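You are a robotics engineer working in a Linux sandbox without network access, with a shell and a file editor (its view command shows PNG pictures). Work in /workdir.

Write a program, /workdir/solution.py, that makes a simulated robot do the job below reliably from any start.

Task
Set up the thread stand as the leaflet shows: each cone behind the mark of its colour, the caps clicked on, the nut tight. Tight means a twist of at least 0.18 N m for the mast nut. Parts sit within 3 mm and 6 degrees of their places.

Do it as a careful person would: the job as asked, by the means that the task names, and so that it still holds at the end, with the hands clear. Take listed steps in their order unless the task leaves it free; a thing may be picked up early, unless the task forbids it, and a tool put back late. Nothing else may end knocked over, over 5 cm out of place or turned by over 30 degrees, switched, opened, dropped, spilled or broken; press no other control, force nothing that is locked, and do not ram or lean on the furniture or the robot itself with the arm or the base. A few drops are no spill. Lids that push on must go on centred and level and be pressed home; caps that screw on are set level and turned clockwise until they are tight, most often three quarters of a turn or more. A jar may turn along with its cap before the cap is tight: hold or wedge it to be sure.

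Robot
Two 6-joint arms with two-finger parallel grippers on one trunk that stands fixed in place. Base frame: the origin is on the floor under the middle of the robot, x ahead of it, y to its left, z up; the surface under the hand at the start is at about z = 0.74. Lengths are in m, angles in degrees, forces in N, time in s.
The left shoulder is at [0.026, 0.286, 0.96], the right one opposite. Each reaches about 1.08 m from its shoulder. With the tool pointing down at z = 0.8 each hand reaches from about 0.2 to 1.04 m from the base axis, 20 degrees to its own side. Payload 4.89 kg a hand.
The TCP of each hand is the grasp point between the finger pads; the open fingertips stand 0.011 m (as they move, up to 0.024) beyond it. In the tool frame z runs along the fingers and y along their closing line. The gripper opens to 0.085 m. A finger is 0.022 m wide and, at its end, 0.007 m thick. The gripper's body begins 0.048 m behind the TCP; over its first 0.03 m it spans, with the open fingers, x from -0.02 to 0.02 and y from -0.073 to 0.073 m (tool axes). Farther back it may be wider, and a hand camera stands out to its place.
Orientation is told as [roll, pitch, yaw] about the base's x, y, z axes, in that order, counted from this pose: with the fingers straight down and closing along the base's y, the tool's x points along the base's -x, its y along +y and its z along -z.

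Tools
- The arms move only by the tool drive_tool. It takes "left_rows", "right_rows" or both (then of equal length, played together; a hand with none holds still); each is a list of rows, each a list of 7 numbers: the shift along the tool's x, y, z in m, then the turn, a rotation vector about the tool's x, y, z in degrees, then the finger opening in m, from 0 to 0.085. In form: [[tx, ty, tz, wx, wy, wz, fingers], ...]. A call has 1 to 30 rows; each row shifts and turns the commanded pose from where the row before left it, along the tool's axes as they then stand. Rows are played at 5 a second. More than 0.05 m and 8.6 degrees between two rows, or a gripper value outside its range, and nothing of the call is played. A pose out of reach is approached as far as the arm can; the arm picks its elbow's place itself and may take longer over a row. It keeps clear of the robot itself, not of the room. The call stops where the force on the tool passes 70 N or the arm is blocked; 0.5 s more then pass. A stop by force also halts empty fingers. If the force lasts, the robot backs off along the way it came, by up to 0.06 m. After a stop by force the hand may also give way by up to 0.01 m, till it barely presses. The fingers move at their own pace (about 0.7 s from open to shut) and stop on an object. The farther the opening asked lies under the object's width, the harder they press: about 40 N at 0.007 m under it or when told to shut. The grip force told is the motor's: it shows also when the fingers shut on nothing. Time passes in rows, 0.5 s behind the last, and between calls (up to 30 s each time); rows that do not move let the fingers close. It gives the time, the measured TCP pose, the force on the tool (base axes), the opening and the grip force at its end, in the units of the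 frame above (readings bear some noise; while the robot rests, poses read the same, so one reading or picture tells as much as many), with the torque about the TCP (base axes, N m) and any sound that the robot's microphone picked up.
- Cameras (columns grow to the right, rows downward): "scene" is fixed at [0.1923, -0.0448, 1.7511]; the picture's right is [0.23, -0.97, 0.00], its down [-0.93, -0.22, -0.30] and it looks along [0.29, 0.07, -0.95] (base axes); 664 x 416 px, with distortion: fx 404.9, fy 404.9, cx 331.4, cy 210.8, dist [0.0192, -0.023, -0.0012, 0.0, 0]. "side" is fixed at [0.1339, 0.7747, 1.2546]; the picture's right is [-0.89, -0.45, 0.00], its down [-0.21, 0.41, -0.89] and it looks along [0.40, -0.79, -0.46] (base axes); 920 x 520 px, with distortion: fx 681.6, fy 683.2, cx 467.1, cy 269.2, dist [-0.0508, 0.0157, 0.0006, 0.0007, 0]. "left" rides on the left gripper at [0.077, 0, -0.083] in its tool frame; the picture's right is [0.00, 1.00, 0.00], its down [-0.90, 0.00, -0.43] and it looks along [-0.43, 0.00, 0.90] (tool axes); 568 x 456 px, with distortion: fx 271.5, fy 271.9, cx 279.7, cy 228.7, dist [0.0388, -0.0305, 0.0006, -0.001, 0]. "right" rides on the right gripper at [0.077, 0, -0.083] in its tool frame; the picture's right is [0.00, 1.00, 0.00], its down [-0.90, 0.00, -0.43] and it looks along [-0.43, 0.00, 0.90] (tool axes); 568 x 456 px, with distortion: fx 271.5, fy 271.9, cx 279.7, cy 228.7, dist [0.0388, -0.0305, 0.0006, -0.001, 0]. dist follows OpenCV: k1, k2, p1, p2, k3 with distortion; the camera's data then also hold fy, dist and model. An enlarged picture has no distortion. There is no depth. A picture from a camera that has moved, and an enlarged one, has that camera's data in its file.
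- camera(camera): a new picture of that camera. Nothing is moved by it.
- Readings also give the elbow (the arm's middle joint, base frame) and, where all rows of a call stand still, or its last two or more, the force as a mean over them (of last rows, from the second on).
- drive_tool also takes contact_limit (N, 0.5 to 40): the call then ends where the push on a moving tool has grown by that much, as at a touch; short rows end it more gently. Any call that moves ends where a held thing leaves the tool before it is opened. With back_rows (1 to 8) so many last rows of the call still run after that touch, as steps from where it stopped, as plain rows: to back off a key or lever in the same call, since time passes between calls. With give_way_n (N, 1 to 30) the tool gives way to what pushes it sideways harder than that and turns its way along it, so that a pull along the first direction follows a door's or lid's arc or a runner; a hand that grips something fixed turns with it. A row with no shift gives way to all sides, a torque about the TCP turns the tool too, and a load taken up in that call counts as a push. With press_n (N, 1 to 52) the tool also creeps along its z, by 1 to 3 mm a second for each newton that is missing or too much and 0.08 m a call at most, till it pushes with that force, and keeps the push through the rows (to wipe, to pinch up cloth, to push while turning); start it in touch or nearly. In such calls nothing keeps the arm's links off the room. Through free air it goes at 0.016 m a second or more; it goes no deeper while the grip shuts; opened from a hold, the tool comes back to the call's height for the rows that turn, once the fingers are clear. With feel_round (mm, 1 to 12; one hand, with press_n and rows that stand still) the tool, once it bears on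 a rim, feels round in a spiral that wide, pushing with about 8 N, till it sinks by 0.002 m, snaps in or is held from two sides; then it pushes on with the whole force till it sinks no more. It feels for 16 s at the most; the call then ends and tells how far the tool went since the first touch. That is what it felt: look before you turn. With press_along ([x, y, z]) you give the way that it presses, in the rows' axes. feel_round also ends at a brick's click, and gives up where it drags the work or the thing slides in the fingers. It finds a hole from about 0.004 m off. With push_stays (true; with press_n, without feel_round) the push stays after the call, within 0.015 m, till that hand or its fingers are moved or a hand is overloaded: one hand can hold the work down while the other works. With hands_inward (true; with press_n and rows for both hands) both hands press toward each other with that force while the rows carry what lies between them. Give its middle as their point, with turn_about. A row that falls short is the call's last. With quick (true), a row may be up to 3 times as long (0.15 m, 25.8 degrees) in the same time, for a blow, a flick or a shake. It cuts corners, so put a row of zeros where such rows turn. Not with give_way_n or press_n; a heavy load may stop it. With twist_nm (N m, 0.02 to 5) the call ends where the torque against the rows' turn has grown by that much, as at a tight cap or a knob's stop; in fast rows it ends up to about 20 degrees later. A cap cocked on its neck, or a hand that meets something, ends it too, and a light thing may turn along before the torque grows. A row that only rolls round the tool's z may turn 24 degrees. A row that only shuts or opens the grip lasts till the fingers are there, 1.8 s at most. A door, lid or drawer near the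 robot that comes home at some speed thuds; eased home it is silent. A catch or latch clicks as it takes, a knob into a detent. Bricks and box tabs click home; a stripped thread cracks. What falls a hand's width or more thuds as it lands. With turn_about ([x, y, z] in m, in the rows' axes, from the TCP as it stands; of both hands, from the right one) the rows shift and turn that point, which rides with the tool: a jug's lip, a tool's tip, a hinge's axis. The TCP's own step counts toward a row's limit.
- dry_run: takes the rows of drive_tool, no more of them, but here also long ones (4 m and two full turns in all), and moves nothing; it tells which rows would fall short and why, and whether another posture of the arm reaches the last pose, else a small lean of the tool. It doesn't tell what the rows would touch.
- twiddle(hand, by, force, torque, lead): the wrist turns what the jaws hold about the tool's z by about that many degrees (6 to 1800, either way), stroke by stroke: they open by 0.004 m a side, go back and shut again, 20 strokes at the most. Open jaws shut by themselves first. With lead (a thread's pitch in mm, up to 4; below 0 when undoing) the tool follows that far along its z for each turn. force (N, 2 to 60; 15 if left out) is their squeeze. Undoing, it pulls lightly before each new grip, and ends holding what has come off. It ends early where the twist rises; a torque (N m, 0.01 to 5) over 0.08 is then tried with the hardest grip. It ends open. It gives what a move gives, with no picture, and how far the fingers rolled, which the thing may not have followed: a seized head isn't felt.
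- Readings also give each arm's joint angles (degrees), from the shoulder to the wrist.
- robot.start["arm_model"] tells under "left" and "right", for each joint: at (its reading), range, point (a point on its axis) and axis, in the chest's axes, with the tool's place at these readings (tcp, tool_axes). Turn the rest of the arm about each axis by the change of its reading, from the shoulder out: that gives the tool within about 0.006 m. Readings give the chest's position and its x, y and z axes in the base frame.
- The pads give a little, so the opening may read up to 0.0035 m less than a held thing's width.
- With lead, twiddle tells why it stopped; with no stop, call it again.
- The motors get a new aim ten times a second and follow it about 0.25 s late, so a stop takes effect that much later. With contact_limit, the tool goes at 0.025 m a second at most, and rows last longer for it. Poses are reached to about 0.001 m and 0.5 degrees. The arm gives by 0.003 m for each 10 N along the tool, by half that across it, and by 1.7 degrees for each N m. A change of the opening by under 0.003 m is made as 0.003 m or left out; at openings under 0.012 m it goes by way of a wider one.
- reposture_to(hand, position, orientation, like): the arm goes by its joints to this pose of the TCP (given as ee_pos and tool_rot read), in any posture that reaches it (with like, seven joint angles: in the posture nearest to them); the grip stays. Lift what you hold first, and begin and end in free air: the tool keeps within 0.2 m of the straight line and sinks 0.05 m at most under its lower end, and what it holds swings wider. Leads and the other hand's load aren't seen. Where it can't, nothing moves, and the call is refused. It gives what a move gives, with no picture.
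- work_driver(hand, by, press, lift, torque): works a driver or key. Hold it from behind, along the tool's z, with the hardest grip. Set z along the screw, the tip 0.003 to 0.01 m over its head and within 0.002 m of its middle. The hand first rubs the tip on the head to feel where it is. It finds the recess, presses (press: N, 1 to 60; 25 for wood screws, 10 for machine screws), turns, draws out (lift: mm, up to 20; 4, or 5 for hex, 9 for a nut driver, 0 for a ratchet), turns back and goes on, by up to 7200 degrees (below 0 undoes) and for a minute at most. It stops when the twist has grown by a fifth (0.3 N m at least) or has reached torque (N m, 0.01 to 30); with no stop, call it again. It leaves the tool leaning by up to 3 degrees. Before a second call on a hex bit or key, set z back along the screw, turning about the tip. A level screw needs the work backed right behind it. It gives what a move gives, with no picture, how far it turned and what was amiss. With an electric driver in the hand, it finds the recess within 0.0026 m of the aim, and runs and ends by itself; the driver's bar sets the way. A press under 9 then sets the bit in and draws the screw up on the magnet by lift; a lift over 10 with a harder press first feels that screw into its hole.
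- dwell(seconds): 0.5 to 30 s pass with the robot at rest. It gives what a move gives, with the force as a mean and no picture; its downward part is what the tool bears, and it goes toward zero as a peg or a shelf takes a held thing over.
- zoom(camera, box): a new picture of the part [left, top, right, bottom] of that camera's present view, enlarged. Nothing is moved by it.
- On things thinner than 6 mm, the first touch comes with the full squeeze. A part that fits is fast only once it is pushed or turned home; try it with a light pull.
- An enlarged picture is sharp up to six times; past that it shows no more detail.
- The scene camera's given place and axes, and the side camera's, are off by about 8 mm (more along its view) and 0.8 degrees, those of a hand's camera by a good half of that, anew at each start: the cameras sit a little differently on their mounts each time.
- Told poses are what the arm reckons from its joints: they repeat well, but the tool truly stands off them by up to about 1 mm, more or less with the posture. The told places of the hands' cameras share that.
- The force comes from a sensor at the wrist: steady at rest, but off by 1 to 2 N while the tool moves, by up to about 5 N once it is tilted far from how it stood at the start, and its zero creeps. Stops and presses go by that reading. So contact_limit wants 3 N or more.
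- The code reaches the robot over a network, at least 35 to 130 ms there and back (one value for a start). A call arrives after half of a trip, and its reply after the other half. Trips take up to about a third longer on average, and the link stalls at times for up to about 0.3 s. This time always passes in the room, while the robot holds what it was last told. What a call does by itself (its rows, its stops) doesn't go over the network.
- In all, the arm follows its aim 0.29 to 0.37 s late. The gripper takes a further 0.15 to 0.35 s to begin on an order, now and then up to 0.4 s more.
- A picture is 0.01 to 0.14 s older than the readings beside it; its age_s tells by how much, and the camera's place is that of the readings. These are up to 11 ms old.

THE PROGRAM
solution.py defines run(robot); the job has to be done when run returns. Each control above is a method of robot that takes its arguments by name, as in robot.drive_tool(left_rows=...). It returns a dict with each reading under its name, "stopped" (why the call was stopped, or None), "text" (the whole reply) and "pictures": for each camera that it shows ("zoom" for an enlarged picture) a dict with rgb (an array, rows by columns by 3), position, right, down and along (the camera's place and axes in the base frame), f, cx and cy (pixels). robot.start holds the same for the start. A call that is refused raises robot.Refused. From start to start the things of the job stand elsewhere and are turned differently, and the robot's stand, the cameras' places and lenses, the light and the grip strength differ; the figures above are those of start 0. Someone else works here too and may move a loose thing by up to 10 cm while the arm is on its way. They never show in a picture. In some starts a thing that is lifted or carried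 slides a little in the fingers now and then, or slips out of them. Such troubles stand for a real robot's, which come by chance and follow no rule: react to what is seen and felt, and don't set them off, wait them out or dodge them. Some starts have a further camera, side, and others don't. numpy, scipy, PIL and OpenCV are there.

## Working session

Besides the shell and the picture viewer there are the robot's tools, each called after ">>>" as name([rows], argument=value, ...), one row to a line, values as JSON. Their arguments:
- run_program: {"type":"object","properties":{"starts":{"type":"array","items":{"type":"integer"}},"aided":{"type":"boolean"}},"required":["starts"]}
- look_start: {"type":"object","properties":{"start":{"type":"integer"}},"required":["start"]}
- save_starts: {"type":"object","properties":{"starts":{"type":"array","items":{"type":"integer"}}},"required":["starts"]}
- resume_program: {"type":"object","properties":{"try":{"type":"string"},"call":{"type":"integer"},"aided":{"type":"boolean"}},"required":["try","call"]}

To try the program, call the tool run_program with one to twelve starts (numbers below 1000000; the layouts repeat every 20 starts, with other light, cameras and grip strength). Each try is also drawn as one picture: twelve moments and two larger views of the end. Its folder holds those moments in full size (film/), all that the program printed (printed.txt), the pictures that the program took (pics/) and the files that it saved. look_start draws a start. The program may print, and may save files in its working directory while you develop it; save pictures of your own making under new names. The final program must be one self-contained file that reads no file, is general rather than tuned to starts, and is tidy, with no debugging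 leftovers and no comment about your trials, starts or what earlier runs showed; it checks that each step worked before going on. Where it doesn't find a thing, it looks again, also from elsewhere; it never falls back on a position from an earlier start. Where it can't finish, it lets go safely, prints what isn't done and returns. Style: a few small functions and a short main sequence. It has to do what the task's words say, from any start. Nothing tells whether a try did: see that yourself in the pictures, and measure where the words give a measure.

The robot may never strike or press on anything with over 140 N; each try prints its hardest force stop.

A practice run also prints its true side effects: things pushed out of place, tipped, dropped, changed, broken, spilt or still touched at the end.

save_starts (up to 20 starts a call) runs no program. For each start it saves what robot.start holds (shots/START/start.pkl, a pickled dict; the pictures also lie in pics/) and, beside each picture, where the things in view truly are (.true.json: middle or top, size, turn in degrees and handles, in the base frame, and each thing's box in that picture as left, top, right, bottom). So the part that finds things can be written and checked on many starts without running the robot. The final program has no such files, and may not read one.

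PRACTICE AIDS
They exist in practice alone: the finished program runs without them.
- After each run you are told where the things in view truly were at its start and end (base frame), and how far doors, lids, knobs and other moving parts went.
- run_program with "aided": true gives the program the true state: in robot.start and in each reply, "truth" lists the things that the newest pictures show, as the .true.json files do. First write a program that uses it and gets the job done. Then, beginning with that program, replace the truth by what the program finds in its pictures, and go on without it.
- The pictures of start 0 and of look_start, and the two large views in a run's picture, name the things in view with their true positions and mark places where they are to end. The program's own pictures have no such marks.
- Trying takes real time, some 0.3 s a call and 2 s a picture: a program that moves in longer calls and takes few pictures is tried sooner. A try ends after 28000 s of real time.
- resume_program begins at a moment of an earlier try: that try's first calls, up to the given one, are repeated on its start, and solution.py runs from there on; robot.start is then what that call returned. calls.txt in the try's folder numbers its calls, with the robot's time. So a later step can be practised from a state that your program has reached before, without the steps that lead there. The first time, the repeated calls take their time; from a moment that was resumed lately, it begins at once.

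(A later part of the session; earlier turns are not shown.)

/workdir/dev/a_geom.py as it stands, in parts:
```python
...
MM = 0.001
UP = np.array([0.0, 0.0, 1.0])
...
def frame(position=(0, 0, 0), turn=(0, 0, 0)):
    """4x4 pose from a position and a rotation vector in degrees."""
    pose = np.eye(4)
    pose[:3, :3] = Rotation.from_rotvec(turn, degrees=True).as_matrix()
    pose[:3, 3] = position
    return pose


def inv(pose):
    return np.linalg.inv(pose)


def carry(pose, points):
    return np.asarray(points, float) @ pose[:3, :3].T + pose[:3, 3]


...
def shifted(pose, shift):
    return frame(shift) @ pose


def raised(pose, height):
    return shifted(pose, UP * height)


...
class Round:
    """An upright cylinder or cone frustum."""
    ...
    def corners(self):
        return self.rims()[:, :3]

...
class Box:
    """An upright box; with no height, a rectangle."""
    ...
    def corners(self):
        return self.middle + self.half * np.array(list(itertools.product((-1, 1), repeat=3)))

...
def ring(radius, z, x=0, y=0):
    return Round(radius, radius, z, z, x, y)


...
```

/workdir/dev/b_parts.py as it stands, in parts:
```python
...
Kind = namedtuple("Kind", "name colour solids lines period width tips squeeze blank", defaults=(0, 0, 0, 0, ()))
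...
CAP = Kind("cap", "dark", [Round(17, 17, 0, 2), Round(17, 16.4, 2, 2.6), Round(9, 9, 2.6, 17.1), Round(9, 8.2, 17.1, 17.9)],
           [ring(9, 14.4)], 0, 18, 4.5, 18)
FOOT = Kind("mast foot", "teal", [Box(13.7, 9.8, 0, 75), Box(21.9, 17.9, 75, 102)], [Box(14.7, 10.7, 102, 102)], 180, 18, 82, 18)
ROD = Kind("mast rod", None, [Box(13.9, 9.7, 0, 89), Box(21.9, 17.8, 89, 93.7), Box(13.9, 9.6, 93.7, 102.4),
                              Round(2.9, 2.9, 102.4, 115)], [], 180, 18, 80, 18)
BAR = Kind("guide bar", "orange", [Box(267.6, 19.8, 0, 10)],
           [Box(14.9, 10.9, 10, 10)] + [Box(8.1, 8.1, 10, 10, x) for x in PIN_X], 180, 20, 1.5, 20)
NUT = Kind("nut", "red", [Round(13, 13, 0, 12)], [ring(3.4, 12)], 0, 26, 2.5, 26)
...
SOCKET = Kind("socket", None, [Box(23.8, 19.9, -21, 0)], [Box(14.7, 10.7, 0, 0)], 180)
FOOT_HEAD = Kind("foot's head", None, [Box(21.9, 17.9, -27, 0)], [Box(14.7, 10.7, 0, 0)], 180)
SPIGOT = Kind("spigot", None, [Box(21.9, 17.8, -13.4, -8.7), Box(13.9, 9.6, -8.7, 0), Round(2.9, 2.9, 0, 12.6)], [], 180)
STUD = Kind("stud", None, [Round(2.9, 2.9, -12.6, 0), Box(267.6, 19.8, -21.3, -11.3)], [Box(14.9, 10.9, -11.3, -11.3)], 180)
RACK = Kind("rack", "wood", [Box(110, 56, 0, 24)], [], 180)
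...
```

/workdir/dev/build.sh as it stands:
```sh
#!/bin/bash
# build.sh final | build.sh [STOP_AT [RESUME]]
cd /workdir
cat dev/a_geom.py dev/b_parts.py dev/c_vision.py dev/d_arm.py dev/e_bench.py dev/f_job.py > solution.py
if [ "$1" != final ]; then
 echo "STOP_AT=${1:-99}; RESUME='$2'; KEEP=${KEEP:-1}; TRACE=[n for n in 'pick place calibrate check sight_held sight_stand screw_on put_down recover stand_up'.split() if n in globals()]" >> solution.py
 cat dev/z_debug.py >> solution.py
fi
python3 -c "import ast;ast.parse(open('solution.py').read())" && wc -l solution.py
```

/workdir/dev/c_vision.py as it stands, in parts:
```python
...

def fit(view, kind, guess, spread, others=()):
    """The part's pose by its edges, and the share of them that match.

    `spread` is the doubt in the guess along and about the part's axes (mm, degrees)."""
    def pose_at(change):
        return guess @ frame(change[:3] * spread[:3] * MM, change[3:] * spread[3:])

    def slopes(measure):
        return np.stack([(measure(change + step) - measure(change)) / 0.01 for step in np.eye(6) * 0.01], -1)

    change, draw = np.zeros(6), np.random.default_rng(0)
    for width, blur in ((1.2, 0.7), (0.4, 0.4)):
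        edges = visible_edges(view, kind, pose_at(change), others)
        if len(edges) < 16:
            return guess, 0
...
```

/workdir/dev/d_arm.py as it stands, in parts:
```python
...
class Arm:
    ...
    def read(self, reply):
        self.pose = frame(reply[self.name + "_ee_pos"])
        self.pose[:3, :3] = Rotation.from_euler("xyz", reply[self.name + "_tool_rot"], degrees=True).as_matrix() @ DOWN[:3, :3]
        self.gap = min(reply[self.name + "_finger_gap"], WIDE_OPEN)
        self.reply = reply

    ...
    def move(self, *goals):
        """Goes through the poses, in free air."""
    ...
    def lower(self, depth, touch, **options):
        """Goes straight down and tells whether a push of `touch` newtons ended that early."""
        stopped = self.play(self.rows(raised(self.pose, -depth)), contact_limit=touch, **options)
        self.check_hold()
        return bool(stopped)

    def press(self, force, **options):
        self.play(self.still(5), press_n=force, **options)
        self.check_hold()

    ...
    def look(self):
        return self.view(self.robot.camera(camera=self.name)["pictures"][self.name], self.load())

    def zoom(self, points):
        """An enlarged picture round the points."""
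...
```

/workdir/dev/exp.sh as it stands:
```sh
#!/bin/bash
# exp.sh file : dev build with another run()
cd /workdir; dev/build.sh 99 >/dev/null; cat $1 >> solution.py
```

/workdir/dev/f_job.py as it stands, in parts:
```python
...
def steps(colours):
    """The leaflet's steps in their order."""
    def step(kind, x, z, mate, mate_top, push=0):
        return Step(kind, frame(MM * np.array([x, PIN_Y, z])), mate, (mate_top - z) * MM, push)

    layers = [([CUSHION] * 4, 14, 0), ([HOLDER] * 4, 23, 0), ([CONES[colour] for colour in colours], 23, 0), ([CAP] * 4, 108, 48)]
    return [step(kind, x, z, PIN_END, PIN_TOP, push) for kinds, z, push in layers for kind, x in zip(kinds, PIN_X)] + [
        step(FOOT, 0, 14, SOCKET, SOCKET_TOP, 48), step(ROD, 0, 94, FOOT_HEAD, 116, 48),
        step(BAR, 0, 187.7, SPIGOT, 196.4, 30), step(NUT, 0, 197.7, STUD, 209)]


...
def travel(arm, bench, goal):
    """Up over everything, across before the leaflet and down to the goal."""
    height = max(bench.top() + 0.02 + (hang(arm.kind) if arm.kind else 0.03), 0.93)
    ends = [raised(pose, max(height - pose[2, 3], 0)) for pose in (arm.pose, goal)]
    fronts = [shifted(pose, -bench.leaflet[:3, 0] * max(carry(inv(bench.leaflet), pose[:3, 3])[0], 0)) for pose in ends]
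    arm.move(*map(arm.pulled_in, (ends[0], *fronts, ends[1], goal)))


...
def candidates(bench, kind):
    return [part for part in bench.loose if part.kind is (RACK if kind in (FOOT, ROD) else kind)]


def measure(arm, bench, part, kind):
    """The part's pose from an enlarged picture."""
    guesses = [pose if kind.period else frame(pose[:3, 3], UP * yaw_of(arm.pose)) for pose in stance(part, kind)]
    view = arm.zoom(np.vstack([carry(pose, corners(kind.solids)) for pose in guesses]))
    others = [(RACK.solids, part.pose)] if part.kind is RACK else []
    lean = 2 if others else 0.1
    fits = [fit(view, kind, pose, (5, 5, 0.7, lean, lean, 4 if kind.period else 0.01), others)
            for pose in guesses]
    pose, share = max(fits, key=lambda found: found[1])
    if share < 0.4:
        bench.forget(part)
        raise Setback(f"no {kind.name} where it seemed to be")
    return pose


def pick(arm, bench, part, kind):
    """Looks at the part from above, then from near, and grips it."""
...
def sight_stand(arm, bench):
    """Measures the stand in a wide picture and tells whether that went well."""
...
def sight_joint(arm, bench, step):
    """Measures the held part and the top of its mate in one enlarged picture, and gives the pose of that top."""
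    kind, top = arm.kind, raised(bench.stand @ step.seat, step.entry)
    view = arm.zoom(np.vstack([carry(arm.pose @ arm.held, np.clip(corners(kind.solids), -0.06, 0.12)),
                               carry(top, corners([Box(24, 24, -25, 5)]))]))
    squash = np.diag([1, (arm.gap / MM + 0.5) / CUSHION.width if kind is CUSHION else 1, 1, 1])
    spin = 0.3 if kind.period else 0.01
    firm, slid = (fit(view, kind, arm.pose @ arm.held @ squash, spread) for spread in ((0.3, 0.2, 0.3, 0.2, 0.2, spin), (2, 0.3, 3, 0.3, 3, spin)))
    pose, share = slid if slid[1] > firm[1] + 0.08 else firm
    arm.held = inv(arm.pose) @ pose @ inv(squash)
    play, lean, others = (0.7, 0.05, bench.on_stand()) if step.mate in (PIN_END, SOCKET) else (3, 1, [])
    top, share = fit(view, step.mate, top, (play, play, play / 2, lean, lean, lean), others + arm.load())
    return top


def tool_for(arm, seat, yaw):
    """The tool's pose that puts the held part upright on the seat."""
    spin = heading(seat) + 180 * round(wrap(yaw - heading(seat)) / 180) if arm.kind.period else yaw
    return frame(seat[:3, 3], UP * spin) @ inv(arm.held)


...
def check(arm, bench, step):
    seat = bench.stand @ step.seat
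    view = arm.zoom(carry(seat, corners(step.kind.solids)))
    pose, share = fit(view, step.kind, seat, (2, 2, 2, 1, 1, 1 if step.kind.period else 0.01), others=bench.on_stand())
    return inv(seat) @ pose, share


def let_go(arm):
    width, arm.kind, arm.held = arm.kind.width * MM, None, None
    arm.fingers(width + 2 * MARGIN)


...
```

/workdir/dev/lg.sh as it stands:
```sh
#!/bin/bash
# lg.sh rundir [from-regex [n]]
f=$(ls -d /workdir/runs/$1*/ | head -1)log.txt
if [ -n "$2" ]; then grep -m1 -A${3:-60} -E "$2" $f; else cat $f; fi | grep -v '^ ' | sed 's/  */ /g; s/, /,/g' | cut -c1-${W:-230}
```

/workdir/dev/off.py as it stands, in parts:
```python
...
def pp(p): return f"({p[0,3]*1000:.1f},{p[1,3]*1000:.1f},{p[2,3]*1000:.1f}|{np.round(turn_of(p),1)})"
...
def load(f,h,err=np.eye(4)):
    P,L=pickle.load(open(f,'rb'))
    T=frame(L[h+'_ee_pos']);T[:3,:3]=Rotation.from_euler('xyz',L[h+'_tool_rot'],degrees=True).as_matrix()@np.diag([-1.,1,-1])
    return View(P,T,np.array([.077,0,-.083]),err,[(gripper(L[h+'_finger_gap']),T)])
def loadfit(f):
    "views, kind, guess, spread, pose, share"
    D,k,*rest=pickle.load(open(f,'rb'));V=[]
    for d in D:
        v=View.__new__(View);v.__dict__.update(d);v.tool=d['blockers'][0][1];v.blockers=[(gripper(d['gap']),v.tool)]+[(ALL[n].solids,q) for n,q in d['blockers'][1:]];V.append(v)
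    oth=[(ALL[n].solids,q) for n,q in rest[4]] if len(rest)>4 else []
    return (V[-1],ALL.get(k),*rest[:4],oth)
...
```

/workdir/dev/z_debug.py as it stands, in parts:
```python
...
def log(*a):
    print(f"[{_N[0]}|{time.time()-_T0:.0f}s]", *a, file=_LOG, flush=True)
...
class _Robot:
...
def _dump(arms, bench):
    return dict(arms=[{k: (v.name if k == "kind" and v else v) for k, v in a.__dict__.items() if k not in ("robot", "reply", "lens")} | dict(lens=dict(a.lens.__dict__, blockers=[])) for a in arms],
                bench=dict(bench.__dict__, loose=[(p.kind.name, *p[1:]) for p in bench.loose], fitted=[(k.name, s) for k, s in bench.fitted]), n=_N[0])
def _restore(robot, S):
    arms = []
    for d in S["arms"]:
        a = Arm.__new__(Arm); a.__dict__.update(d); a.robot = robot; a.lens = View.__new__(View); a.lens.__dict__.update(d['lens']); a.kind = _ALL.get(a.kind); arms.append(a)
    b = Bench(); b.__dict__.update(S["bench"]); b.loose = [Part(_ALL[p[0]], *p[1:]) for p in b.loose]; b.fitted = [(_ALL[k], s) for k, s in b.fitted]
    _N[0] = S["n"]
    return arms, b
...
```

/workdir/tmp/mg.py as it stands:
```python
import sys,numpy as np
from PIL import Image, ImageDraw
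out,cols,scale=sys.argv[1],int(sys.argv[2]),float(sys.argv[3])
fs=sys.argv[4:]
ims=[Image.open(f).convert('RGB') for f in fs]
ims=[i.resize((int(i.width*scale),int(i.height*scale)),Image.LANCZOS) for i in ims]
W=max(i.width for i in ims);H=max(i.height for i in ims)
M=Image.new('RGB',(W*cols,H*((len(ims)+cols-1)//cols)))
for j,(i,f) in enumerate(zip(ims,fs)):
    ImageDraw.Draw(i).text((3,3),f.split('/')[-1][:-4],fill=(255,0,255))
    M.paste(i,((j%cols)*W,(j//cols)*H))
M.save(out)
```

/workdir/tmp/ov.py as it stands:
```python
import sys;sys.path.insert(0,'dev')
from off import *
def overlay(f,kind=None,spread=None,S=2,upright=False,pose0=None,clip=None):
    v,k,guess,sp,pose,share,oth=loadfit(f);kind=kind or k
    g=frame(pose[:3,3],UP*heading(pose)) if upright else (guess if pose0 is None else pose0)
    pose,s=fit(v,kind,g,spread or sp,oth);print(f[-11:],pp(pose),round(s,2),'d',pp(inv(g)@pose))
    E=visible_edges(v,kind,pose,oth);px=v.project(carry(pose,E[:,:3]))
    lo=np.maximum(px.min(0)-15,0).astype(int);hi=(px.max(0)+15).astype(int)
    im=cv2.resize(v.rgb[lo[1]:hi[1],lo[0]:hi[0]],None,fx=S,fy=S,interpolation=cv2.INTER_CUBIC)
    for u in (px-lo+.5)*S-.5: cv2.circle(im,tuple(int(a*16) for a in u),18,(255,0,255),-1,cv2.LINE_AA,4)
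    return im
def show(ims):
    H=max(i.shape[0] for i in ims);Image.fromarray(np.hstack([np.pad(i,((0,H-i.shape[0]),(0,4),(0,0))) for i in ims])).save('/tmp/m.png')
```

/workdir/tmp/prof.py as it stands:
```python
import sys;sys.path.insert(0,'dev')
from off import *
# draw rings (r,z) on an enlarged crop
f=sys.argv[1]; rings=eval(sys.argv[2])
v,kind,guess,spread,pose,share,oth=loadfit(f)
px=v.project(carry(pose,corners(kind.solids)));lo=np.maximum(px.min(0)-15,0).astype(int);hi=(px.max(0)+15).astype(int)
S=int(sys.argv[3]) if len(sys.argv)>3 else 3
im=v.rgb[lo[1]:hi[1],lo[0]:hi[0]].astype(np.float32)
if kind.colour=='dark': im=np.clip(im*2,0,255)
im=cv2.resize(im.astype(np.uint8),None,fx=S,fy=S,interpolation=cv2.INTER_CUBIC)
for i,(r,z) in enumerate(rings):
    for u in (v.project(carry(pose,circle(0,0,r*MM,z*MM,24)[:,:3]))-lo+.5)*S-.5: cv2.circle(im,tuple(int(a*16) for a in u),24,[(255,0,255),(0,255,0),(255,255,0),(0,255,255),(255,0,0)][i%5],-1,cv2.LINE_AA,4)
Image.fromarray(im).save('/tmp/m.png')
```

View /tmp/m.png

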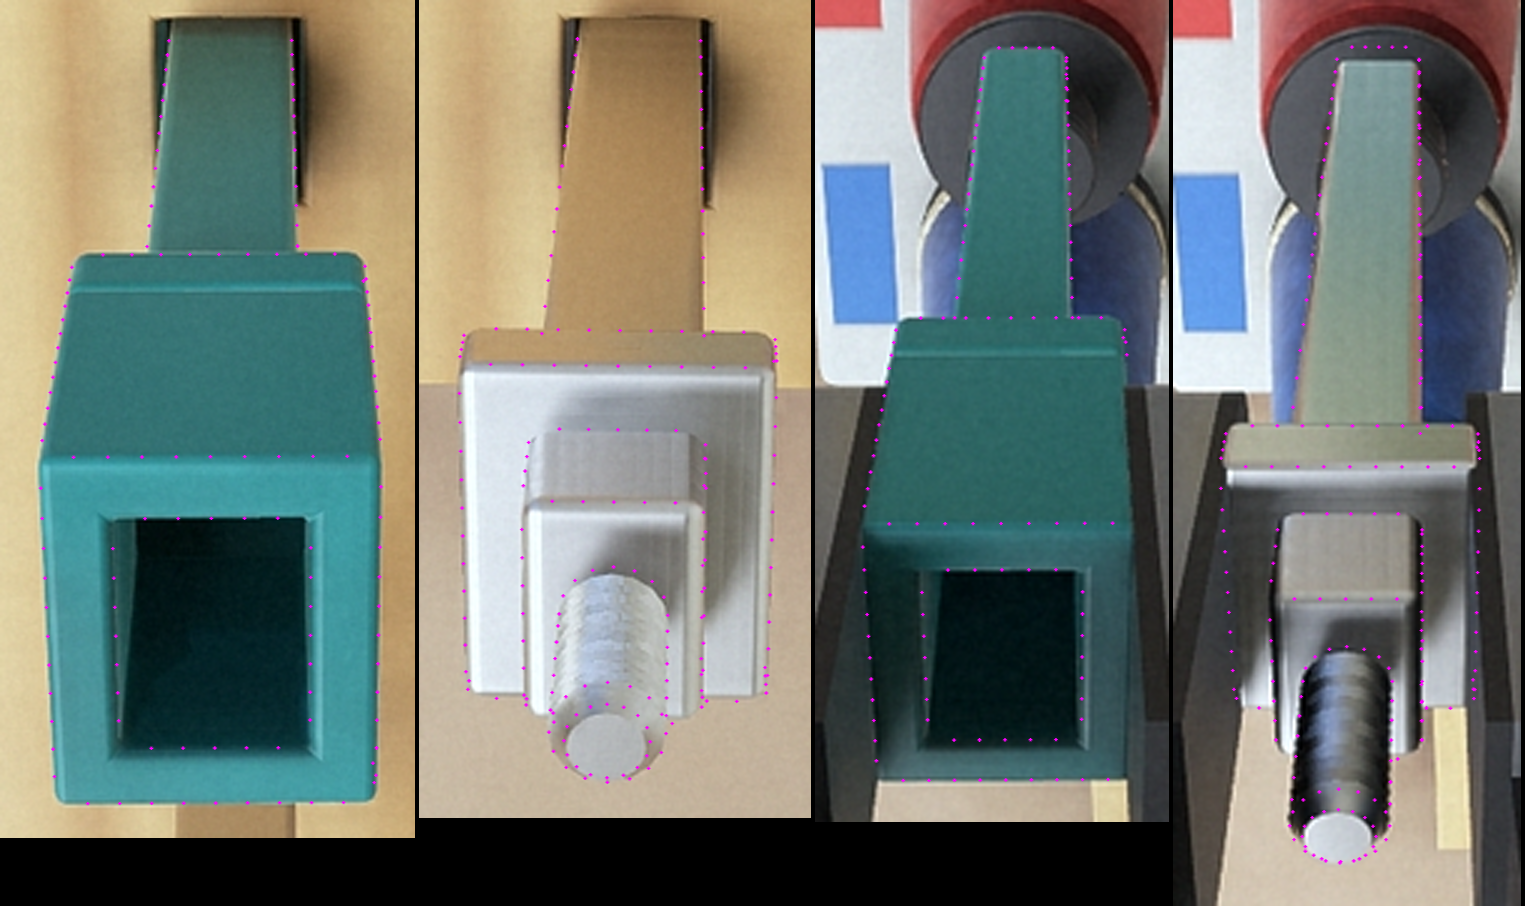

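```bash
cd /workdir; python3 - <<'E'
s=open('dev/b_parts.py').read()
a=s.index('FOOT = Kind');b=s.index('BAR = Kind')
s=s[:a]+'''SHANK_END = [Box(13.6, 9.6, 0, 0)] * 4
FOOT = Kind("mast foot", "teal", [Box(13.8, 9.8, 0, 75), Box(21.8, 17.8, 75, 101.8)],
            SHANK_END + [Box(14.8, 10.8, 101.5, 101.5)], 180, 18, 82, 18)
ROD = Kind("mast rod", None, [Box(13.8, 9.8, 0, 89), Box(21.8, 17.8, 89, 93.8), Box(13.8, 9.8, 93.8, 102.8),
                              Round(2.9, 2.9, 102.8, 115.2)], SHANK_END + [ring(2.1, 116)], 180, 18, 80, 18)
'''+s[b:]
s=s.replace('''[Box(21.9, 17.9, -27, 0)], [Box(14.7, 10.7, 0, 0)], 180)''','''[Box(21.8, 17.8, -27, -0.2)], [Box(14.8, 10.8, -0.5, -0.5)], 180)''')
s=s.replace('''[Box(21.9, 17.8, -13.4, -8.7), Box(13.9, 9.6, -8.7, 0), Round(2.9, 2.9, 0, 12.6)], [], 180)''','''[Box(21.8, 17.8, -14, -9.2), Box(13.8, 9.8, -9.2, -0.2), Round(2.9, 2.9, -0.2, 12.2)],
              [ring(2.1, 13)], 180)''')
s=s.replace('''[Round(2.9, 2.9, -12.6, 0), Box(267.6, 19.8, -21.3, -11.3)], [Box(14.9, 10.9, -11.3, -11.3)], 180)''','''[Round(2.9, 2.9, -13, -0.8), Box(267.6, 19.8, -22, -12)],
            [ring(2.1, 0), Box(14.9, 10.9, -12, -12)], 180)''')
open('dev/b_parts.py','w').write(s)
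s=open('dev/c_vision.py').read()
s=s.replace('''def fit(view, kind, guess, spread, others=()):''','''def fit(view, kind, guess, spread, others=(), pivot=0):''')
s=s.replace('''    `spread` is the doubt in the guess along and about the part's axes (mm, degrees)."""
    def pose_at(change):
        return guess @ frame(change[:3] * spread[:3] * MM, change[3:] * spread[3:])
''','''    `spread` is the doubt in the guess along and about the part's axes (mm, degrees), at the height `pivot` on it."""
    def pose_at(change):
        return guess @ frame(UP * pivot + change[:3] * spread[:3] * MM, change[3:] * spread[3:]) @ frame(-UP * pivot)
''')
open('dev/c_vision.py','w').write(s)
s=open('dev/f_job.py').read()
s=s.replace("lean = 2 if others else 0.1","lean = 0.2 if others else 0.1")
s=s.replace("""    firm, slid = (fit(view, kind, arm.pose @ arm.held @ squash, spread) for spread in ((0.3, 0.2, 0.3, 0.2, 0.2, spin), (2, 0.3, 3, 0.3, 3, spin)))
""","""    firm, slid = (fit(view, kind, arm.pose @ arm.held @ squash, spread, pivot=(kind.tips + 8) * MM)
                  for spread in ((0.5, 0.3, 0.6, 0.3, 0.6, spin), (2, 0.3, 3, 0.5, 4, spin)))
""")
s=s.replace("([CAP] * 4, 108, 48)","([CAP] * 4, 109, 48)")
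s=s.replace("step(BAR, 0, 187.7, SPIGOT, 196.4, 30), step(NUT, 0, 197.7, STUD, 209)]","step(BAR, 0, 188, SPIGOT, 197, 30), step(NUT, 0, 198, STUD, 210)]")
open('dev/f_job.py','w').write(s)
E
python3 - <<'E'
import sys;sys.path.insert(0,'/workdir/tmp');sys.path.insert(0,'/workdir/dev')
from ov import *
R='/workdir/runs/014_start0/'
for f in ['f338foo','f357rod']:
    v,k,guess,sp,pose,share,oth=loadfit(R+f+'.pkl')
    for sp in ((0.5, 0.3, 0.6, 0.3, 0.6, .3), (2, 0.3, 3, 0.5, 4, .3)):
        p,s=fit(v,k,guess,sp,pivot=.09);print(f,pp(p),round(s,2))
E
cd /workdir; dev/build.sh 20 /workdir/runs/014_start0/state17.pkl
```

```text
f338foo (617.2,-78.6,879.0|[ -0.2  -0.4 -88.6]) 0.88
f338foo (617.3,-78.8,878.6|[ -0.   -0.3 -88.5]) 0.88
f357rod (617.8,-78.3,879.0|[ -0.5  -0.8 -88.2]) 0.83
f357rod (617.8,-78.1,879.7|[ -0.6  -1.  -88.2]) 0.82
1122 solution.py
```

>>> resume_program(try="runs/014_start0", call=346)

```text
start 0: the program ran to its end; ended at 622 s after 33 calls; force stops 0; side effects: ts bar is still touched; picture: runs/015_start0/film.png
truly, at the start (base frame, m): thread stand base middle [0.608, -0.043, 0.801], turned -88.0 degrees; cone cushion middle [0.439, 0.239, 0.744], turned -77.0 degrees; cone holder middle [0.432, -0.094, 0.758], turned 77.0 degrees; thread cone middle [0.718, 0.184, 0.782], turned 179.0 degrees; cone cushion middle [0.42, -0.277, 0.744], turned -156.0 degrees; cone holder middle [0.65, 0.431, 0.758], turned -27.0 degrees; thread cone middle [0.631, 0.182, 0.782], turned -88.0 degrees; cone cushion middle [0.506, 0.142, 0.744], turned 145.0 degrees; cone holder middle [0.549, 0.336, 0.758], turned -59.0 degrees; thread cone middle [0.839, 0.259, 0.782], turned -104.0 degrees; cone cushion middle [0.49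, 0.055, 0.744], turned 93.0 degrees; cone holder middle [0.54, 0.241, 0.758], turned 50.0 degrees; thread cone middle [0.636, 0.28, 0.782], turned -71.0 degrees; mast foot middle [0.659, -0.25, 0.795], turned -86.0 degrees; mast rod middle [0.663, -0.31, 0.802], turned -86.0 degrees; thread guide bar middle [0.71, -0.068, 0.745], turned 99.0 degrees
truly, at the end (base frame, m): thread stand base middle [0.608, -0.043, 0.801], turned -88.0 degrees; cone cushion middle [0.615, 0.009, 0.758], turned -161.0 degrees; thread cone middle [0.612, 0.08, 0.805], turned 91.0 degrees; cone cushion middle [0.618, -0.094, 0.758], turned -67.0 degrees; thread cone middle [0.616, 0.01, 0.805], turned -175.0 degrees; cone cushion middle [0.613, 0.079, 0.758], turned 24.0 degrees; thread cone middle [0.618, -0.096, 0.805], turned -13.0 degrees; cone cushion middle [0.62, -0.165, 0.758], turned -173.0 degrees; thread cone middle [0.62, -0.164, 0.805], turned 20.0 degrees; mast foot middle [0.616, -0.043, 0.805], turned -88.0 degrees; mast rod middle [0.615, -0.042, 0.892], turned -89.0 degrees; thread guide bar middle [0.613, -0.043, 0.942], turned 91.0 degrees; spool cap middle [0.62, -0.165, 0.858], turned 25.0 degrees; spool cap middle [0.615, 0.009, 0.858], turned -174.0 degrees; spool cap middle [0.613, 0.079, 0.858], turned -130.0 degrees; spool cap middle [0.618, -0.095, 0.858], turned -28.0 degrees
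t call last):
  File "solution.py", line 1117, in run
    for step in steps(bench.colours)[len(bench.fitted):]: assemble(arms, bench, step)
                                                          ~~~~~~~~^^^^^^^^^^^^^^^^^^^
  File "solution.py", line 1109, in assemble
    return _assemble(arms, bench, step)
  File "solution.py", line 1016, in assemble
    place(arm, bench, step)
    ~~~~~^^^^^^^^^^^^^^^^^^
  File "solution.py", line 1087, in g
    try: return f(*a, **k)
                ~^^^^^^^^^
  File "solution.py", line 973, in place
    raise Setback("missed")
<run_path>.Setback: missed
```

```bash
cd /workdir; R=runs/015_start0; W=190 dev/lg.sh 015 "^.357" 60 | grep -v "off goal" | sed 's/stopped in row.*//'; python3 tmp/mg.py /tmp/m.png 3 0.9 $(ls $R/*.jpg | tail -6)
```

```text
[357|171s] fit mast rod share 0.78 (619.5,-77.0,877.7|[ 0.4 -1. -88.6]) d (-0.1,1.0,0.6|[0.6 0. 0.1])
[357|171s] fit mast rod share 0.82 (619.5,-76.7,878.4|[ 0.2 -1.2 -88.6]) d (-0.3,1.0,1.2|[ 0.6 -0.2 0.1])
[357|171s] fit foot's head share 0.99 (616.1,-42.5,855.5|[ 0.4 -0.4 -88.7]) d (0.7,-0.2,-1.1|[ 0.5 -0. -0.4])
[358|172s] drive r 4 t 592.5 [0.6162,-0.042,0.9719] [-0.4,0.4,-88.7] F [-0.1,0.2,0.1] gap 0.0179 39.7 Tq [-0.06,-0.02,0.03] 
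[359|173s] drive r 3 t 593.9 [0.6157,-0.0423,0.9641] [-0.4,0.4,-88.7] F [-0.4,0.2,0.0] gap 0.0179 40.2 Tq [-0.04,-0.05,0.02] 
[360|181s] drive r 1 {'contact_limit': 12} t 595.8 [0.6161,-0.0423,0.9394] [-0.4,0.3,-88.7] F [-0.6,-0.1,8.3] gap 0.0179 39.3 Tq [-0.12,0.07,0.02] 
[361|190s] drive r 5 {'press_n': 48} t 597.6 [0.6175,-0.0413,0.934] [0.4,0.7,-88.6] F [-0.3,0.5,38.3] gap 0.0176 39.8 Tq [-0.1,0.01,0.02] 
[362|201s] drive r 1 t 599.8 [0.6181,-0.0414,0.9344] [0.4,0.7,-88.6] F [-0.6,0.3,0.2] gap 0.0305 0.0 Tq [-0.06,-0.09,0.01] 
[363|202s] drive r 4 t 601.4 [0.6165,-0.0426,0.9648] [-0.6,0.5,-88.7] F [-0.4,0.0,0.0] gap 0.0305 0.0 Tq [-0.02,-0.05,0.02] 
[364|202s] drive r 3 t 602.7 [0.6183,-0.0411,0.9843] [0.5,0.7,-88.7] F [0.1,0.2,-0.1] gap 0.0305 0.0 Tq [-0.05,0.02,0.01] 
[364|202s] > check right mast rod
[365|203s] fit mast rod share 0.81 (616.6,-41.3,834.6|[ 0.3 0.5 -88.4]) d (-0.4,0.3,0.1|[-0.1 0.5 -0.1])
[365|203s] ==== STEP 18 guide bar loose: gui71,-7 rac66,-28 nut73,-31
[365|203s] > pick right guide bar guide bar
[366|204s] drive r 9 t 605.6 [0.7096,-0.0666,0.9999] [0.0,0.1,-81.3] F [-0.4,-0.1,0.0] gap 0.0848 0.0 Tq [-0.02,-0.06,0.02] 
[368|207s] fit guide bar share 1.0 (709.7,-67.3,740.1|[ 0. -0. 99.3]) d (-8.7,0.5,-0.3|[-0. -0. 0.1])
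[369|208s] drive r 8 t 608.9 [0.7088,-0.0678,0.7898] [0.0,-0.3,-80.8] F [-0.1,0.0,0.8] gap 0.0316 0.1 Tq [-0.01,-0.03,0.02] 
[370|208s] fit guide bar share 0.96 (709.5,-68.3,740.2|[ 0. -0. 99.2]) d (-0.9,0.3,0.1|[-0. -0. -0.1])
[371|209s] drive r 3 t 610.4 [0.7102,-0.0688,0.7803] [0.0,0.2,-80.8] F [-0.2,0.0,0.2] gap 0.0316 0.0 Tq [-0.01,-0.03,0.02] 
[372|210s] drive r 1 {'contact_limit': 5} t 611.7 [0.7103,-0.0686,0.7665] [0.0,0.2,-80.8] F [-0.2,-0.4,0.5] gap 0.0316 0.1 Tq [0.04,-0.03,0.02] 
[373|211s] drive r 1 t 613.0 [0.7103,-0.0686,0.7664] [0.0,0.2,-80.8] F [-0.5,0.0,1.1] gap 0.0199 39.2 Tq [-0.16,-0.03,-0.03] 
[373|211s] > place right guide bar
[374|214s] drive r 14 t 616.6 [0.5924,-0.0781,0.988] [0.0,0.3,-87.9] F [-0.6,0.2,-0.4] gap 0.0199 39.6 Tq [-0.04,-0.08,0.03] 
[374|214s] > sight_stand right 
[375|215s] fit stand share 0.72 (608.5,-44.2,740.5|[ 0. 0. -88.3]) d (2.2,0.1,0.0|[ 0. -0. 0.])
[376|216s] fit guide bar share 0.77 (592.4,-77.5,962.4|[ 0.1 0.1 -87.8]) d (-0.1,0.0,0.5|[ 0. -0.1 0.1])
[376|216s] fit guide bar share 0.8 (592.4,-77.3,962.6|[ 0.3 0.3 -87.8]) d (-0.3,0.0,0.7|[0. 0.3 0.1])
[376|216s] fit spigot share 0.68 (612.7,-43.4,937.3|[ -0.1 -0.3 -88.3]) d (-0.7,-3.8,-0.2|[ 0.1 -0.2 -0. ])
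[377|218s] drive r 4 t 618.7 [0.6133,-0.0438,0.9753] [0.1,-0.1,-88.5] F [-0.7,0.2,-0.5] gap 0.0199 39.3 Tq [-0.04,-0.1,0.03] 
[378|221s] drive r 3 t 620.1 [0.6119,-0.0434,0.9664] [0.1,-0.2,-88.5] F [-0.7,0.2,-0.1] gap 0.0199 39.9 Tq [-0.05,-0.1,0.02] 
[379|226s] drive r 1 {'contact_limit': 12} t 621.5 [0.6126,-0.0431,0.9629] [0.3,0.0,-88.5] F [-0.9,0.4,1.8] gap 0.0199 39.6 Tq [-0.05,-0.15,0.02] STOP 
[379|226s] SETBACK missed
[379|226s] Traceback (most recent call last):
<run_path>.Setback: missed

[379|226s] END
```

View /tmp/m.png

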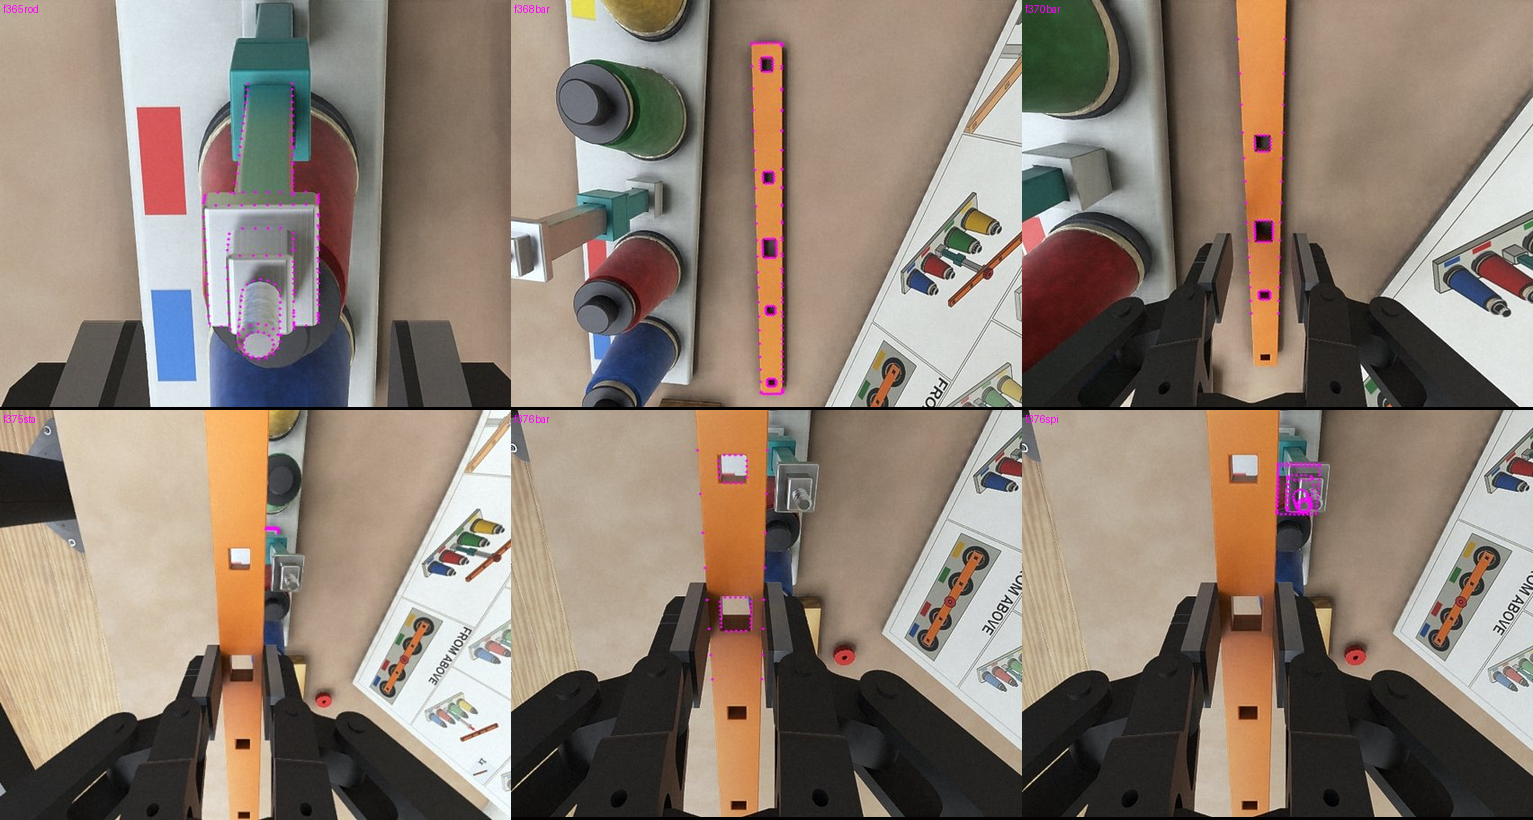

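```bash
cd /workdir; cat > dev/e5.py <<'E'

def run(robot):
    robot = _Robot(robot); _CAL[0]=True
    arms, bench = _restore(robot, pickle.load(open('/workdir/runs/015_start0/state18.pkl', "rb")))
    S = steps(bench.colours); arm = arms[1]
    try:
        step=S[18]
        pick(arm, bench, candidates(bench, BAR)[0], BAR)
        seat = bench.stand @ step.seat; yaw=-88
        travel(arm, bench, shifted(raised(tool_for(arm, seat, yaw), bench.top() + 0.012 - seat[2, 3]) @ frame([-0.03,0,0]), -0.075*bench.stand[:3,1]))
        sight_stand(arm, bench)
        top = raised(bench.stand @ step.seat, step.entry)
        view = arm.zoom(carry(top, corners([Box(24, 24, -15, 15)])))
        top, share = fit(view, SPIGOT, top, (2,2,.7,1,1,1), arm.load())
        view = arm.zoom(carry(arm.pose@arm.held, corners([Box(130, 24, 0, 10)])))
        pose, share = fit(view, BAR, arm.pose@arm.held, (.5,.3,.6,.3,.6,.3)); arm.held=inv(arm.pose)@pose
        over = tool_for(arm, top, yaw)
        arm.move(raised(over, arm.pose[2, 3] - over[2, 3]), raised(over, 0.018))
        arm.move(shifted(arm.pose, top[:3, 3] + UP * 0.004 - carry(arm.pose, arm.held[:3, 3])))
        arm.lower(step.entry+0.007,12)
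        arm.press(20); let_go(arm); arm.move(raised(arm.pose,.06)); check(arm,bench,step); bench.fitted.append((BAR,step.seat))
        step=S[19]
        pick(arm, bench, candidates(bench, NUT)[0], NUT)
        seat = bench.stand @ step.seat; yaw=0
        travel(arm, bench, raised(tool_for(arm, seat, yaw), bench.top() + 0.012 - seat[2, 3]) @ frame([-0.035,0,0]))
        sight_stand(arm, bench)
        top = raised(bench.stand @ step.seat, step.entry)
        view = arm.zoom(carry(top, corners([Box(40, 24, -15, 5)])))
        top, share = fit(view, STUD, top, (2,2,.7,1,1,1), arm.load())
        view = arm.zoom(carry(arm.pose@arm.held, corners(NUT.solids)))
        pose, share = fit(view, NUT, arm.pose@arm.held, (.5,.3,.6,.3,.6,.01)); arm.held=inv(arm.pose)@pose
        over = tool_for(arm, top, yaw)
        arm.move(raised(over, arm.pose[2, 3] - over[2, 3]), raised(over, 0.012))
        arm.move(shifted(arm.pose, top[:3, 3] + UP * 0.004 - carry(arm.pose, arm.held[:3, 3])))
        log('over',pp(over))
        arm.lower(0.02, 4)
        pickle.dump(_dump(arms, bench), open("state19.pkl", "wb"))
        arm.look()
        r=robot.twiddle(hand='right', by=360, force=20, torque=0.06, lead=1.0); arm.read(r); log(r['text']); log({k:v for k,v in r.items() if k not in('text','pictures')})
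        arm.opening=arm.gap
        view = arm.zoom(carry(seat, corners([Box(40, 40, -15, 30)]))); Image.fromarray(view.rgb).save('nut.jpg')
    except Exception: log(traceback.format_exc())
E
dev/exp.sh dev/e5.py
```

```text
(no output)
```

>>> resume_program(try="runs/015_start0", call=365)

```text
start 0: the program ran to its end; ended at 684 s after 38 calls; force stops 0; side effects: none; picture: runs/016_start0/film.png
truly, at the start (base frame, m): thread stand base middle [0.608, -0.043, 0.801], turned -88.0 degrees; cone cushion middle [0.439, 0.239, 0.744], turned -77.0 degrees; cone holder middle [0.432, -0.094, 0.758], turned 77.0 degrees; thread cone middle [0.718, 0.184, 0.782], turned 179.0 degrees; cone cushion middle [0.42, -0.277, 0.744], turned -156.0 degrees; cone holder middle [0.65, 0.431, 0.758], turned -27.0 degrees; thread cone middle [0.631, 0.182, 0.782], turned -88.0 degrees; cone cushion middle [0.506, 0.142, 0.744], turned 145.0 degrees; cone holder middle [0.549, 0.336, 0.758], turned -59.0 degrees; thread cone middle [0.839, 0.259, 0.782], turned -104.0 degrees; cone cushion middle [0.49, 0.055, 0.744], turned 93.0 degrees; cone holder middle [0.54, 0.241, 0.758], turned 50.0 degrees; thread cone middle [0.636, 0.28, 0.782], turned -71.0 degrees; mast foot middle [0.659, -0.25, 0.795], turned -86.0 degrees; mast rod middle [0.663, -0.31, 0.802], turned -86.0 degrees; thread guide bar middle [0.71, -0.068, 0.745], turned 99.0 degrees
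truly, at the end (base frame, m): thread stand base middle [0.608, -0.043, 0.801], turned -88.0 degrees; cone cushion middle [0.615, 0.009, 0.758], turned -161.0 degrees; thread cone middle [0.612, 0.08, 0.805], turned 91.0 degrees; cone cushion middle [0.618, -0.094, 0.758], turned -67.0 degrees; thread cone middle [0.616, 0.01, 0.805], turned -175.0 degrees; cone cushion middle [0.613, 0.079, 0.758], turned 24.0 degrees; thread cone middle [0.618, -0.096, 0.805], turned -13.0 degrees; cone cushion middle [0.62, -0.165, 0.758], turned -173.0 degrees; thread cone middle [0.62, -0.164, 0.805], turned 20.0 degrees; mast foot middle [0.616, -0.043, 0.805], turned -91.0 degrees; mast rod middle [0.616, -0.043, 0.892], turned -95.0 degrees; thread guide bar middle [0.616, -0.043, 0.933], turned 84.0 degrees; spool cap middle [0.62, -0.165, 0.858], turned 25.0 degrees; spool cap middle [0.615, 0.009, 0.858], turned -174.0 degrees; spool cap middle [0.613, 0.079, 0.858], turned -130.0 degrees; spool cap middle [0.618, -0.095, 0.858], turned -28.0 degrees
```

```bash
cd /workdir; R=runs/016_start0; W=250 dev/lg.sh 016 "^.375" 70 | grep -v "off goal" | sed 's/stopped in row.*//' | grep -vE "drive r [0-9]+ t"; grep -A12 "403.*\] time\|403|" $R/log.txt | tail -22 | cut -c1-400; python3 tmp/mg.py /tmp/m.png 3 0.8 $(ls $R/*.jpg | grep -E "spi|stu|nut|bar" | tail -9 | sed -n '1p;2p;3p;7,9p')
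```

```text
[375|57s] fit stand share 0.96 (608.4,-42.5,740.5|[ 0. 0. -88.4]) d (0.5,0.1,-0.0|[ 0. 0. -0.1])
[376|58s] fit spigot share 0.69 (616.7,-42.6,937.3|[ 0. 0.6 -88.8]) d (0.3,0.2,-0.3|[-0.3 0.4 -0.4])
[377|58s] fit guide bar share 0.95 (542.2,-74.7,962.3|[ -0.2 -0.4 -88.1]) d (0.0,-0.1,0.3|[ 0. -0.3 0. ])
[380|65s] drive r 1 {'contact_limit': 12} t 622.0 [0.6172,-0.0431,0.9546] [0.1,0.5,-88.6] F [-0.4,0.2,6.7] gap 0.0199 39.4 Tq [-0.13,0.01,0.02] 
[381|75s] drive r 5 {'press_n': 20} t 623.7 [0.6175,-0.0428,0.9542] [0.3,0.6,-88.6] F [-0.6,-0.3,18.6] gap 0.0199 39.2 Tq [-0.16,0.06,0.02] 
[384|86s] > check right guide bar
[385|87s] fit guide bar share 0.97 (616.8,-42.0,928.7|[ 0.4 0.3 -88.4]) d (-0.3,0.4,0.1|[ 0. 0.4 -0.1])
[385|87s] > pick right nut nut
[388|91s] fit nut share 0.83 (728.9,-305.6,740.7|[-0. -0. 29.9]) d (-0.8,-0.0,0.2|[-0. -0. 0.])
[390|93s] fit nut share 0.76 (729.3,-305.8,741.5|[-0. -0. 29.9]) d (0.2,-0.4,0.9|[-0. -0. 0.])
[392|95s] drive r 1 {'contact_limit': 5} t 640.5 [0.7291,-0.3057,0.7681] [0.3,0.1,29.9] F [-0.4,-0.1,0.6] gap 0.0381 0.0 Tq [0.0,-0.05,0.02] 
[394|99s] > sight_stand right 
[395|100s] fit stand share 0.99 (608.5,-42.8,740.5|[ 0. 0. -88.3]) d (0.2,0.0,-0.0|[-0. -0. 0.])
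[396|101s] fit stud share 0.84 (616.8,-42.3,950.1|[ 0.5 -1. -88.6]) d (-0.2,0.3,-0.5|[ 1. -0.3 -0.3])
[397|102s] fit nut share 0.6 (650.7,-42.8,962.7|[ 0.6 -0.3 0.2]) d (0.1,0.0,-0.0|[ 0.1 -0.3 0. ])
[399|104s] over (616.6,-42.3,976.6|[ -0. -179.5 0.2])
[400|109s] drive r 1 {'contact_limit': 4} t 651.3 [0.6166,-0.0426,0.9719] [-0.2,0.5,0.2] F [-0.1,-0.1,2.3] gap 0.0263 40.0 Tq [-0.01,-0.06,0.02] STOP 
[402|216s] twidd r 0 {'hand': 'right','by': 360,'force': 20,'torque': 0.06,'lead': 1.0} t 683.5 [0.6171,-0.0424,0.9716] [-0.3,0.8,0.2] F [-0.1,0.0,-0.1] gap 0.0395 0.0 Tq [-0.01,-0.01,0.03] fingers rolled: 360.0 / strokes: 4
[402|216s] time: 683.5
left_ee_pos: [0.4204,0.4802,1.1004]
left_tool_rot: [0.0,0.2,0.1]
left_force: [-0.1,-0.5,-1.0]
left_mean force: [-0.33,-0.38,-0.98]
left_ft_torque: [0.09,0.0,-0.01]
left_finger_gap: 0.0851
left_grip_force: 0.1
left_joint angles: [-30.9,-20.7,0.0,112.9,92.0,90.1,-30.8]
left_elbow: [-0.0662,0.3369,1.357]
right_ee_pos: [0.6171,-0.0424,0.9716]
right_tool_rot: [-0.3,0.8,0.2]
right_force: [-0.1,0.0,-0.1]
right_mean force: [0.02,0.18,-0.12]
right_ft_torque: [-0.01,-0.01,0.03]
right_finger_gap: 0.0395
right_grip_force: 0.0
right_joint angles: [22.6,26.8,0.0,81.6,107.6,90.0,22.4]
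right_elbow: [0.2339,-0.3401,1.3389]
chest position: [-0.0001,-0.0001,0.9599]
chest axes: [[1.0,0.0,0.0],[0.0,1.0,0.0],[0.0,0.0,1.0]]
fingers rolled: 360.0
strokes: 4
[402|216s] {'stopped': None,'time': 683.5,'left_ee_pos': [0.4204,0.4802,1.1004],'left_tool_rot': [0.0,0.2,0.1],'left_force': [-0.1,-0.5,-1.0],'left_mean force': [-0.33,-0.38,-0.98],'left_ft_torque': [0.09,0.0,-0.01],'left_finger_gap': 0.0851,'left_gr
```

View /tmp/m.png

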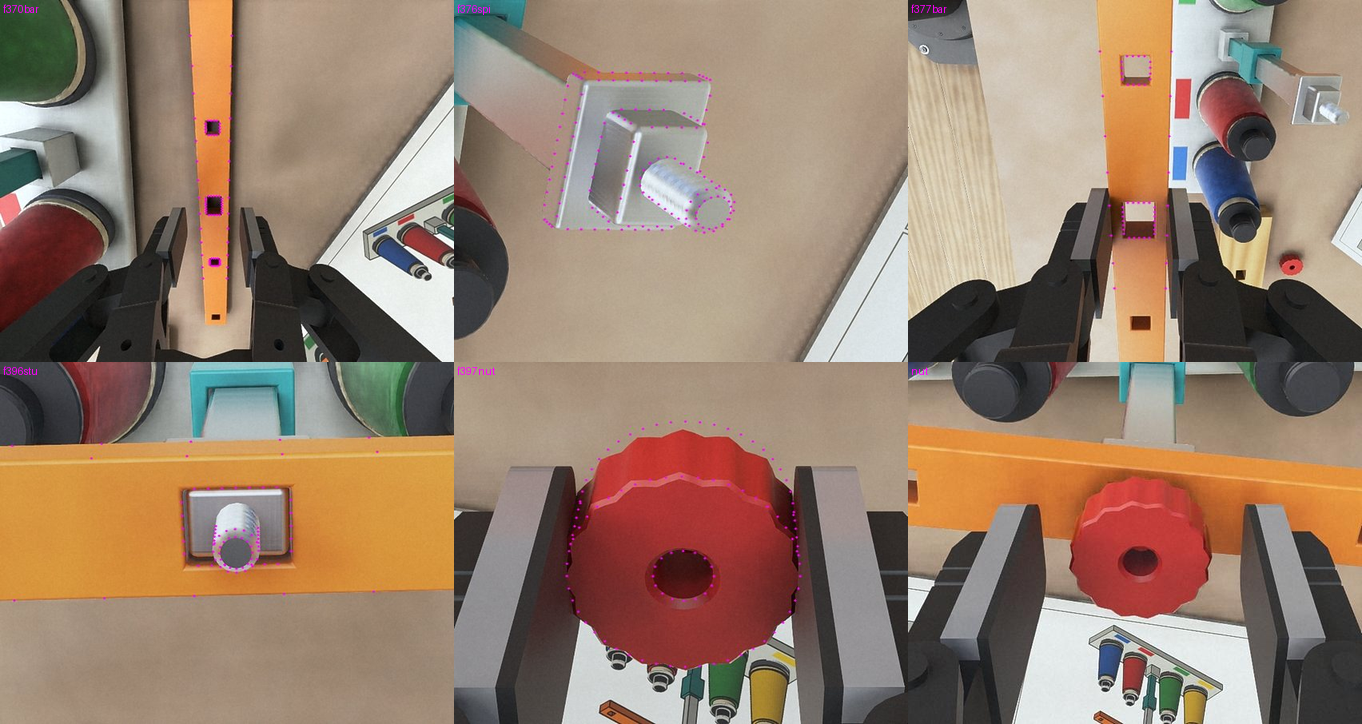

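```bash
cd /workdir; python3 - <<'E'
import pickle,numpy as np
S=pickle.load(open('shots/0/start.pkl','rb'))
for h in('left','right'):
    m=S['arm_model'][h]
    print(h,[(j['at'],j['range']) for j in (m['joints'] if 'joints' in m else [])] or m)
E
python3 tmp/prof.py runs/016_start0/f390nut.pkl "[(13,0),(13,12),(4.2,12),(3.2,11)]" 2; cp /tmp/m.png /tmp/a.png;python3 tmp/prof.py runs/016_start0/f388nut.pkl "[(13,0),(13,12),(4.2,12),(3.2,11)]" 3; cp /tmp/m.png /tmp/b.png; python3 tmp/mg.py /tmp/m.png 2 1 /tmp/a.png /tmp/b.png
```

```text
left {'at': [14.23, 7.28, 0.0, 101.01, 108.37, 89.95, 14.24], 'range': [[-170.0, 170.0], [-95.0, 112.0], [0.0, 0.0], [2.0, 164.0], [-66.0, 273.0], [-170.0, 170.0], [-175.0, 175.0]], 'point': [[0.06, 0.42, 0.0], [0.0261, 0.2862, 0.0], [0.0261, 0.2862, 0.0], [0.1105, 0.4, 0.4216], [0.4713, 0.3085, 0.2985], [0.44, 0.1854, 0.2985], [0.5371, 0.1607, 0.1986]], 'axis': [[0.0, 0.0, -1.0], [0.2458, 0.9693, 0.0], [0.0, 0.0, 0.0], [0.2458, 0.9693, 0.0], [-0.2458, -0.9693, 0.0], [0.9693, -0.2458, 0.0012], [-0.001, 0.0011, 1.0]], 'slides': [False, False, False, False, False, False, False], 'tcp': [0.5372, 0.1605, 0.0566], 'tool_axes': [[-1.0, -0.0001, -0.001], [-0.0001, 1.0, -0.0011], [0.001, -0.0011, -1.0]]}
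right {'at': [2.34, 12.58, 0.0, 100.15, 112.72, 90.0, 2.34], 'range': [[-170.0, 170.0], [-95.0, 112.0], [0.0, 0.0], [2.0, 164.0], [-66.0, 273.0], [-170.0, 170.0], [-175.0, 175.0]], 'point': [[0.06, -0.42, 0.0], [0.0544, -0.2821, 0.0], [0.0544, -0.2821, 0.0], [0.1522, -0.4092, 0.4148], [0.5135, -0.3945, 0.2633], [0.5083, -0.2676, 0.2633], [0.6082, -0.2635, 0.1633]], 'axis': [[0.0, 0.0, 1.0], [-0.0408, 0.9992, 0.0], [0.0, 0.0, 0.0], [-0.0408, 0.9992, 0.0], [0.0408, -0.9992, 0.0], [-0.9992, -0.0408, 0.0002], [-0.0002, 0.0, -1.0]], 'slides': [False, False, False, False, False, False, False], 'tcp': [0.6082, -0.2635, 0.0213], 'tool_axes': [[-1.0, 0.0, 0.0002], [0.0, 1.0, 0.0], [-0.0002, 0.0, -1.0]]}
```

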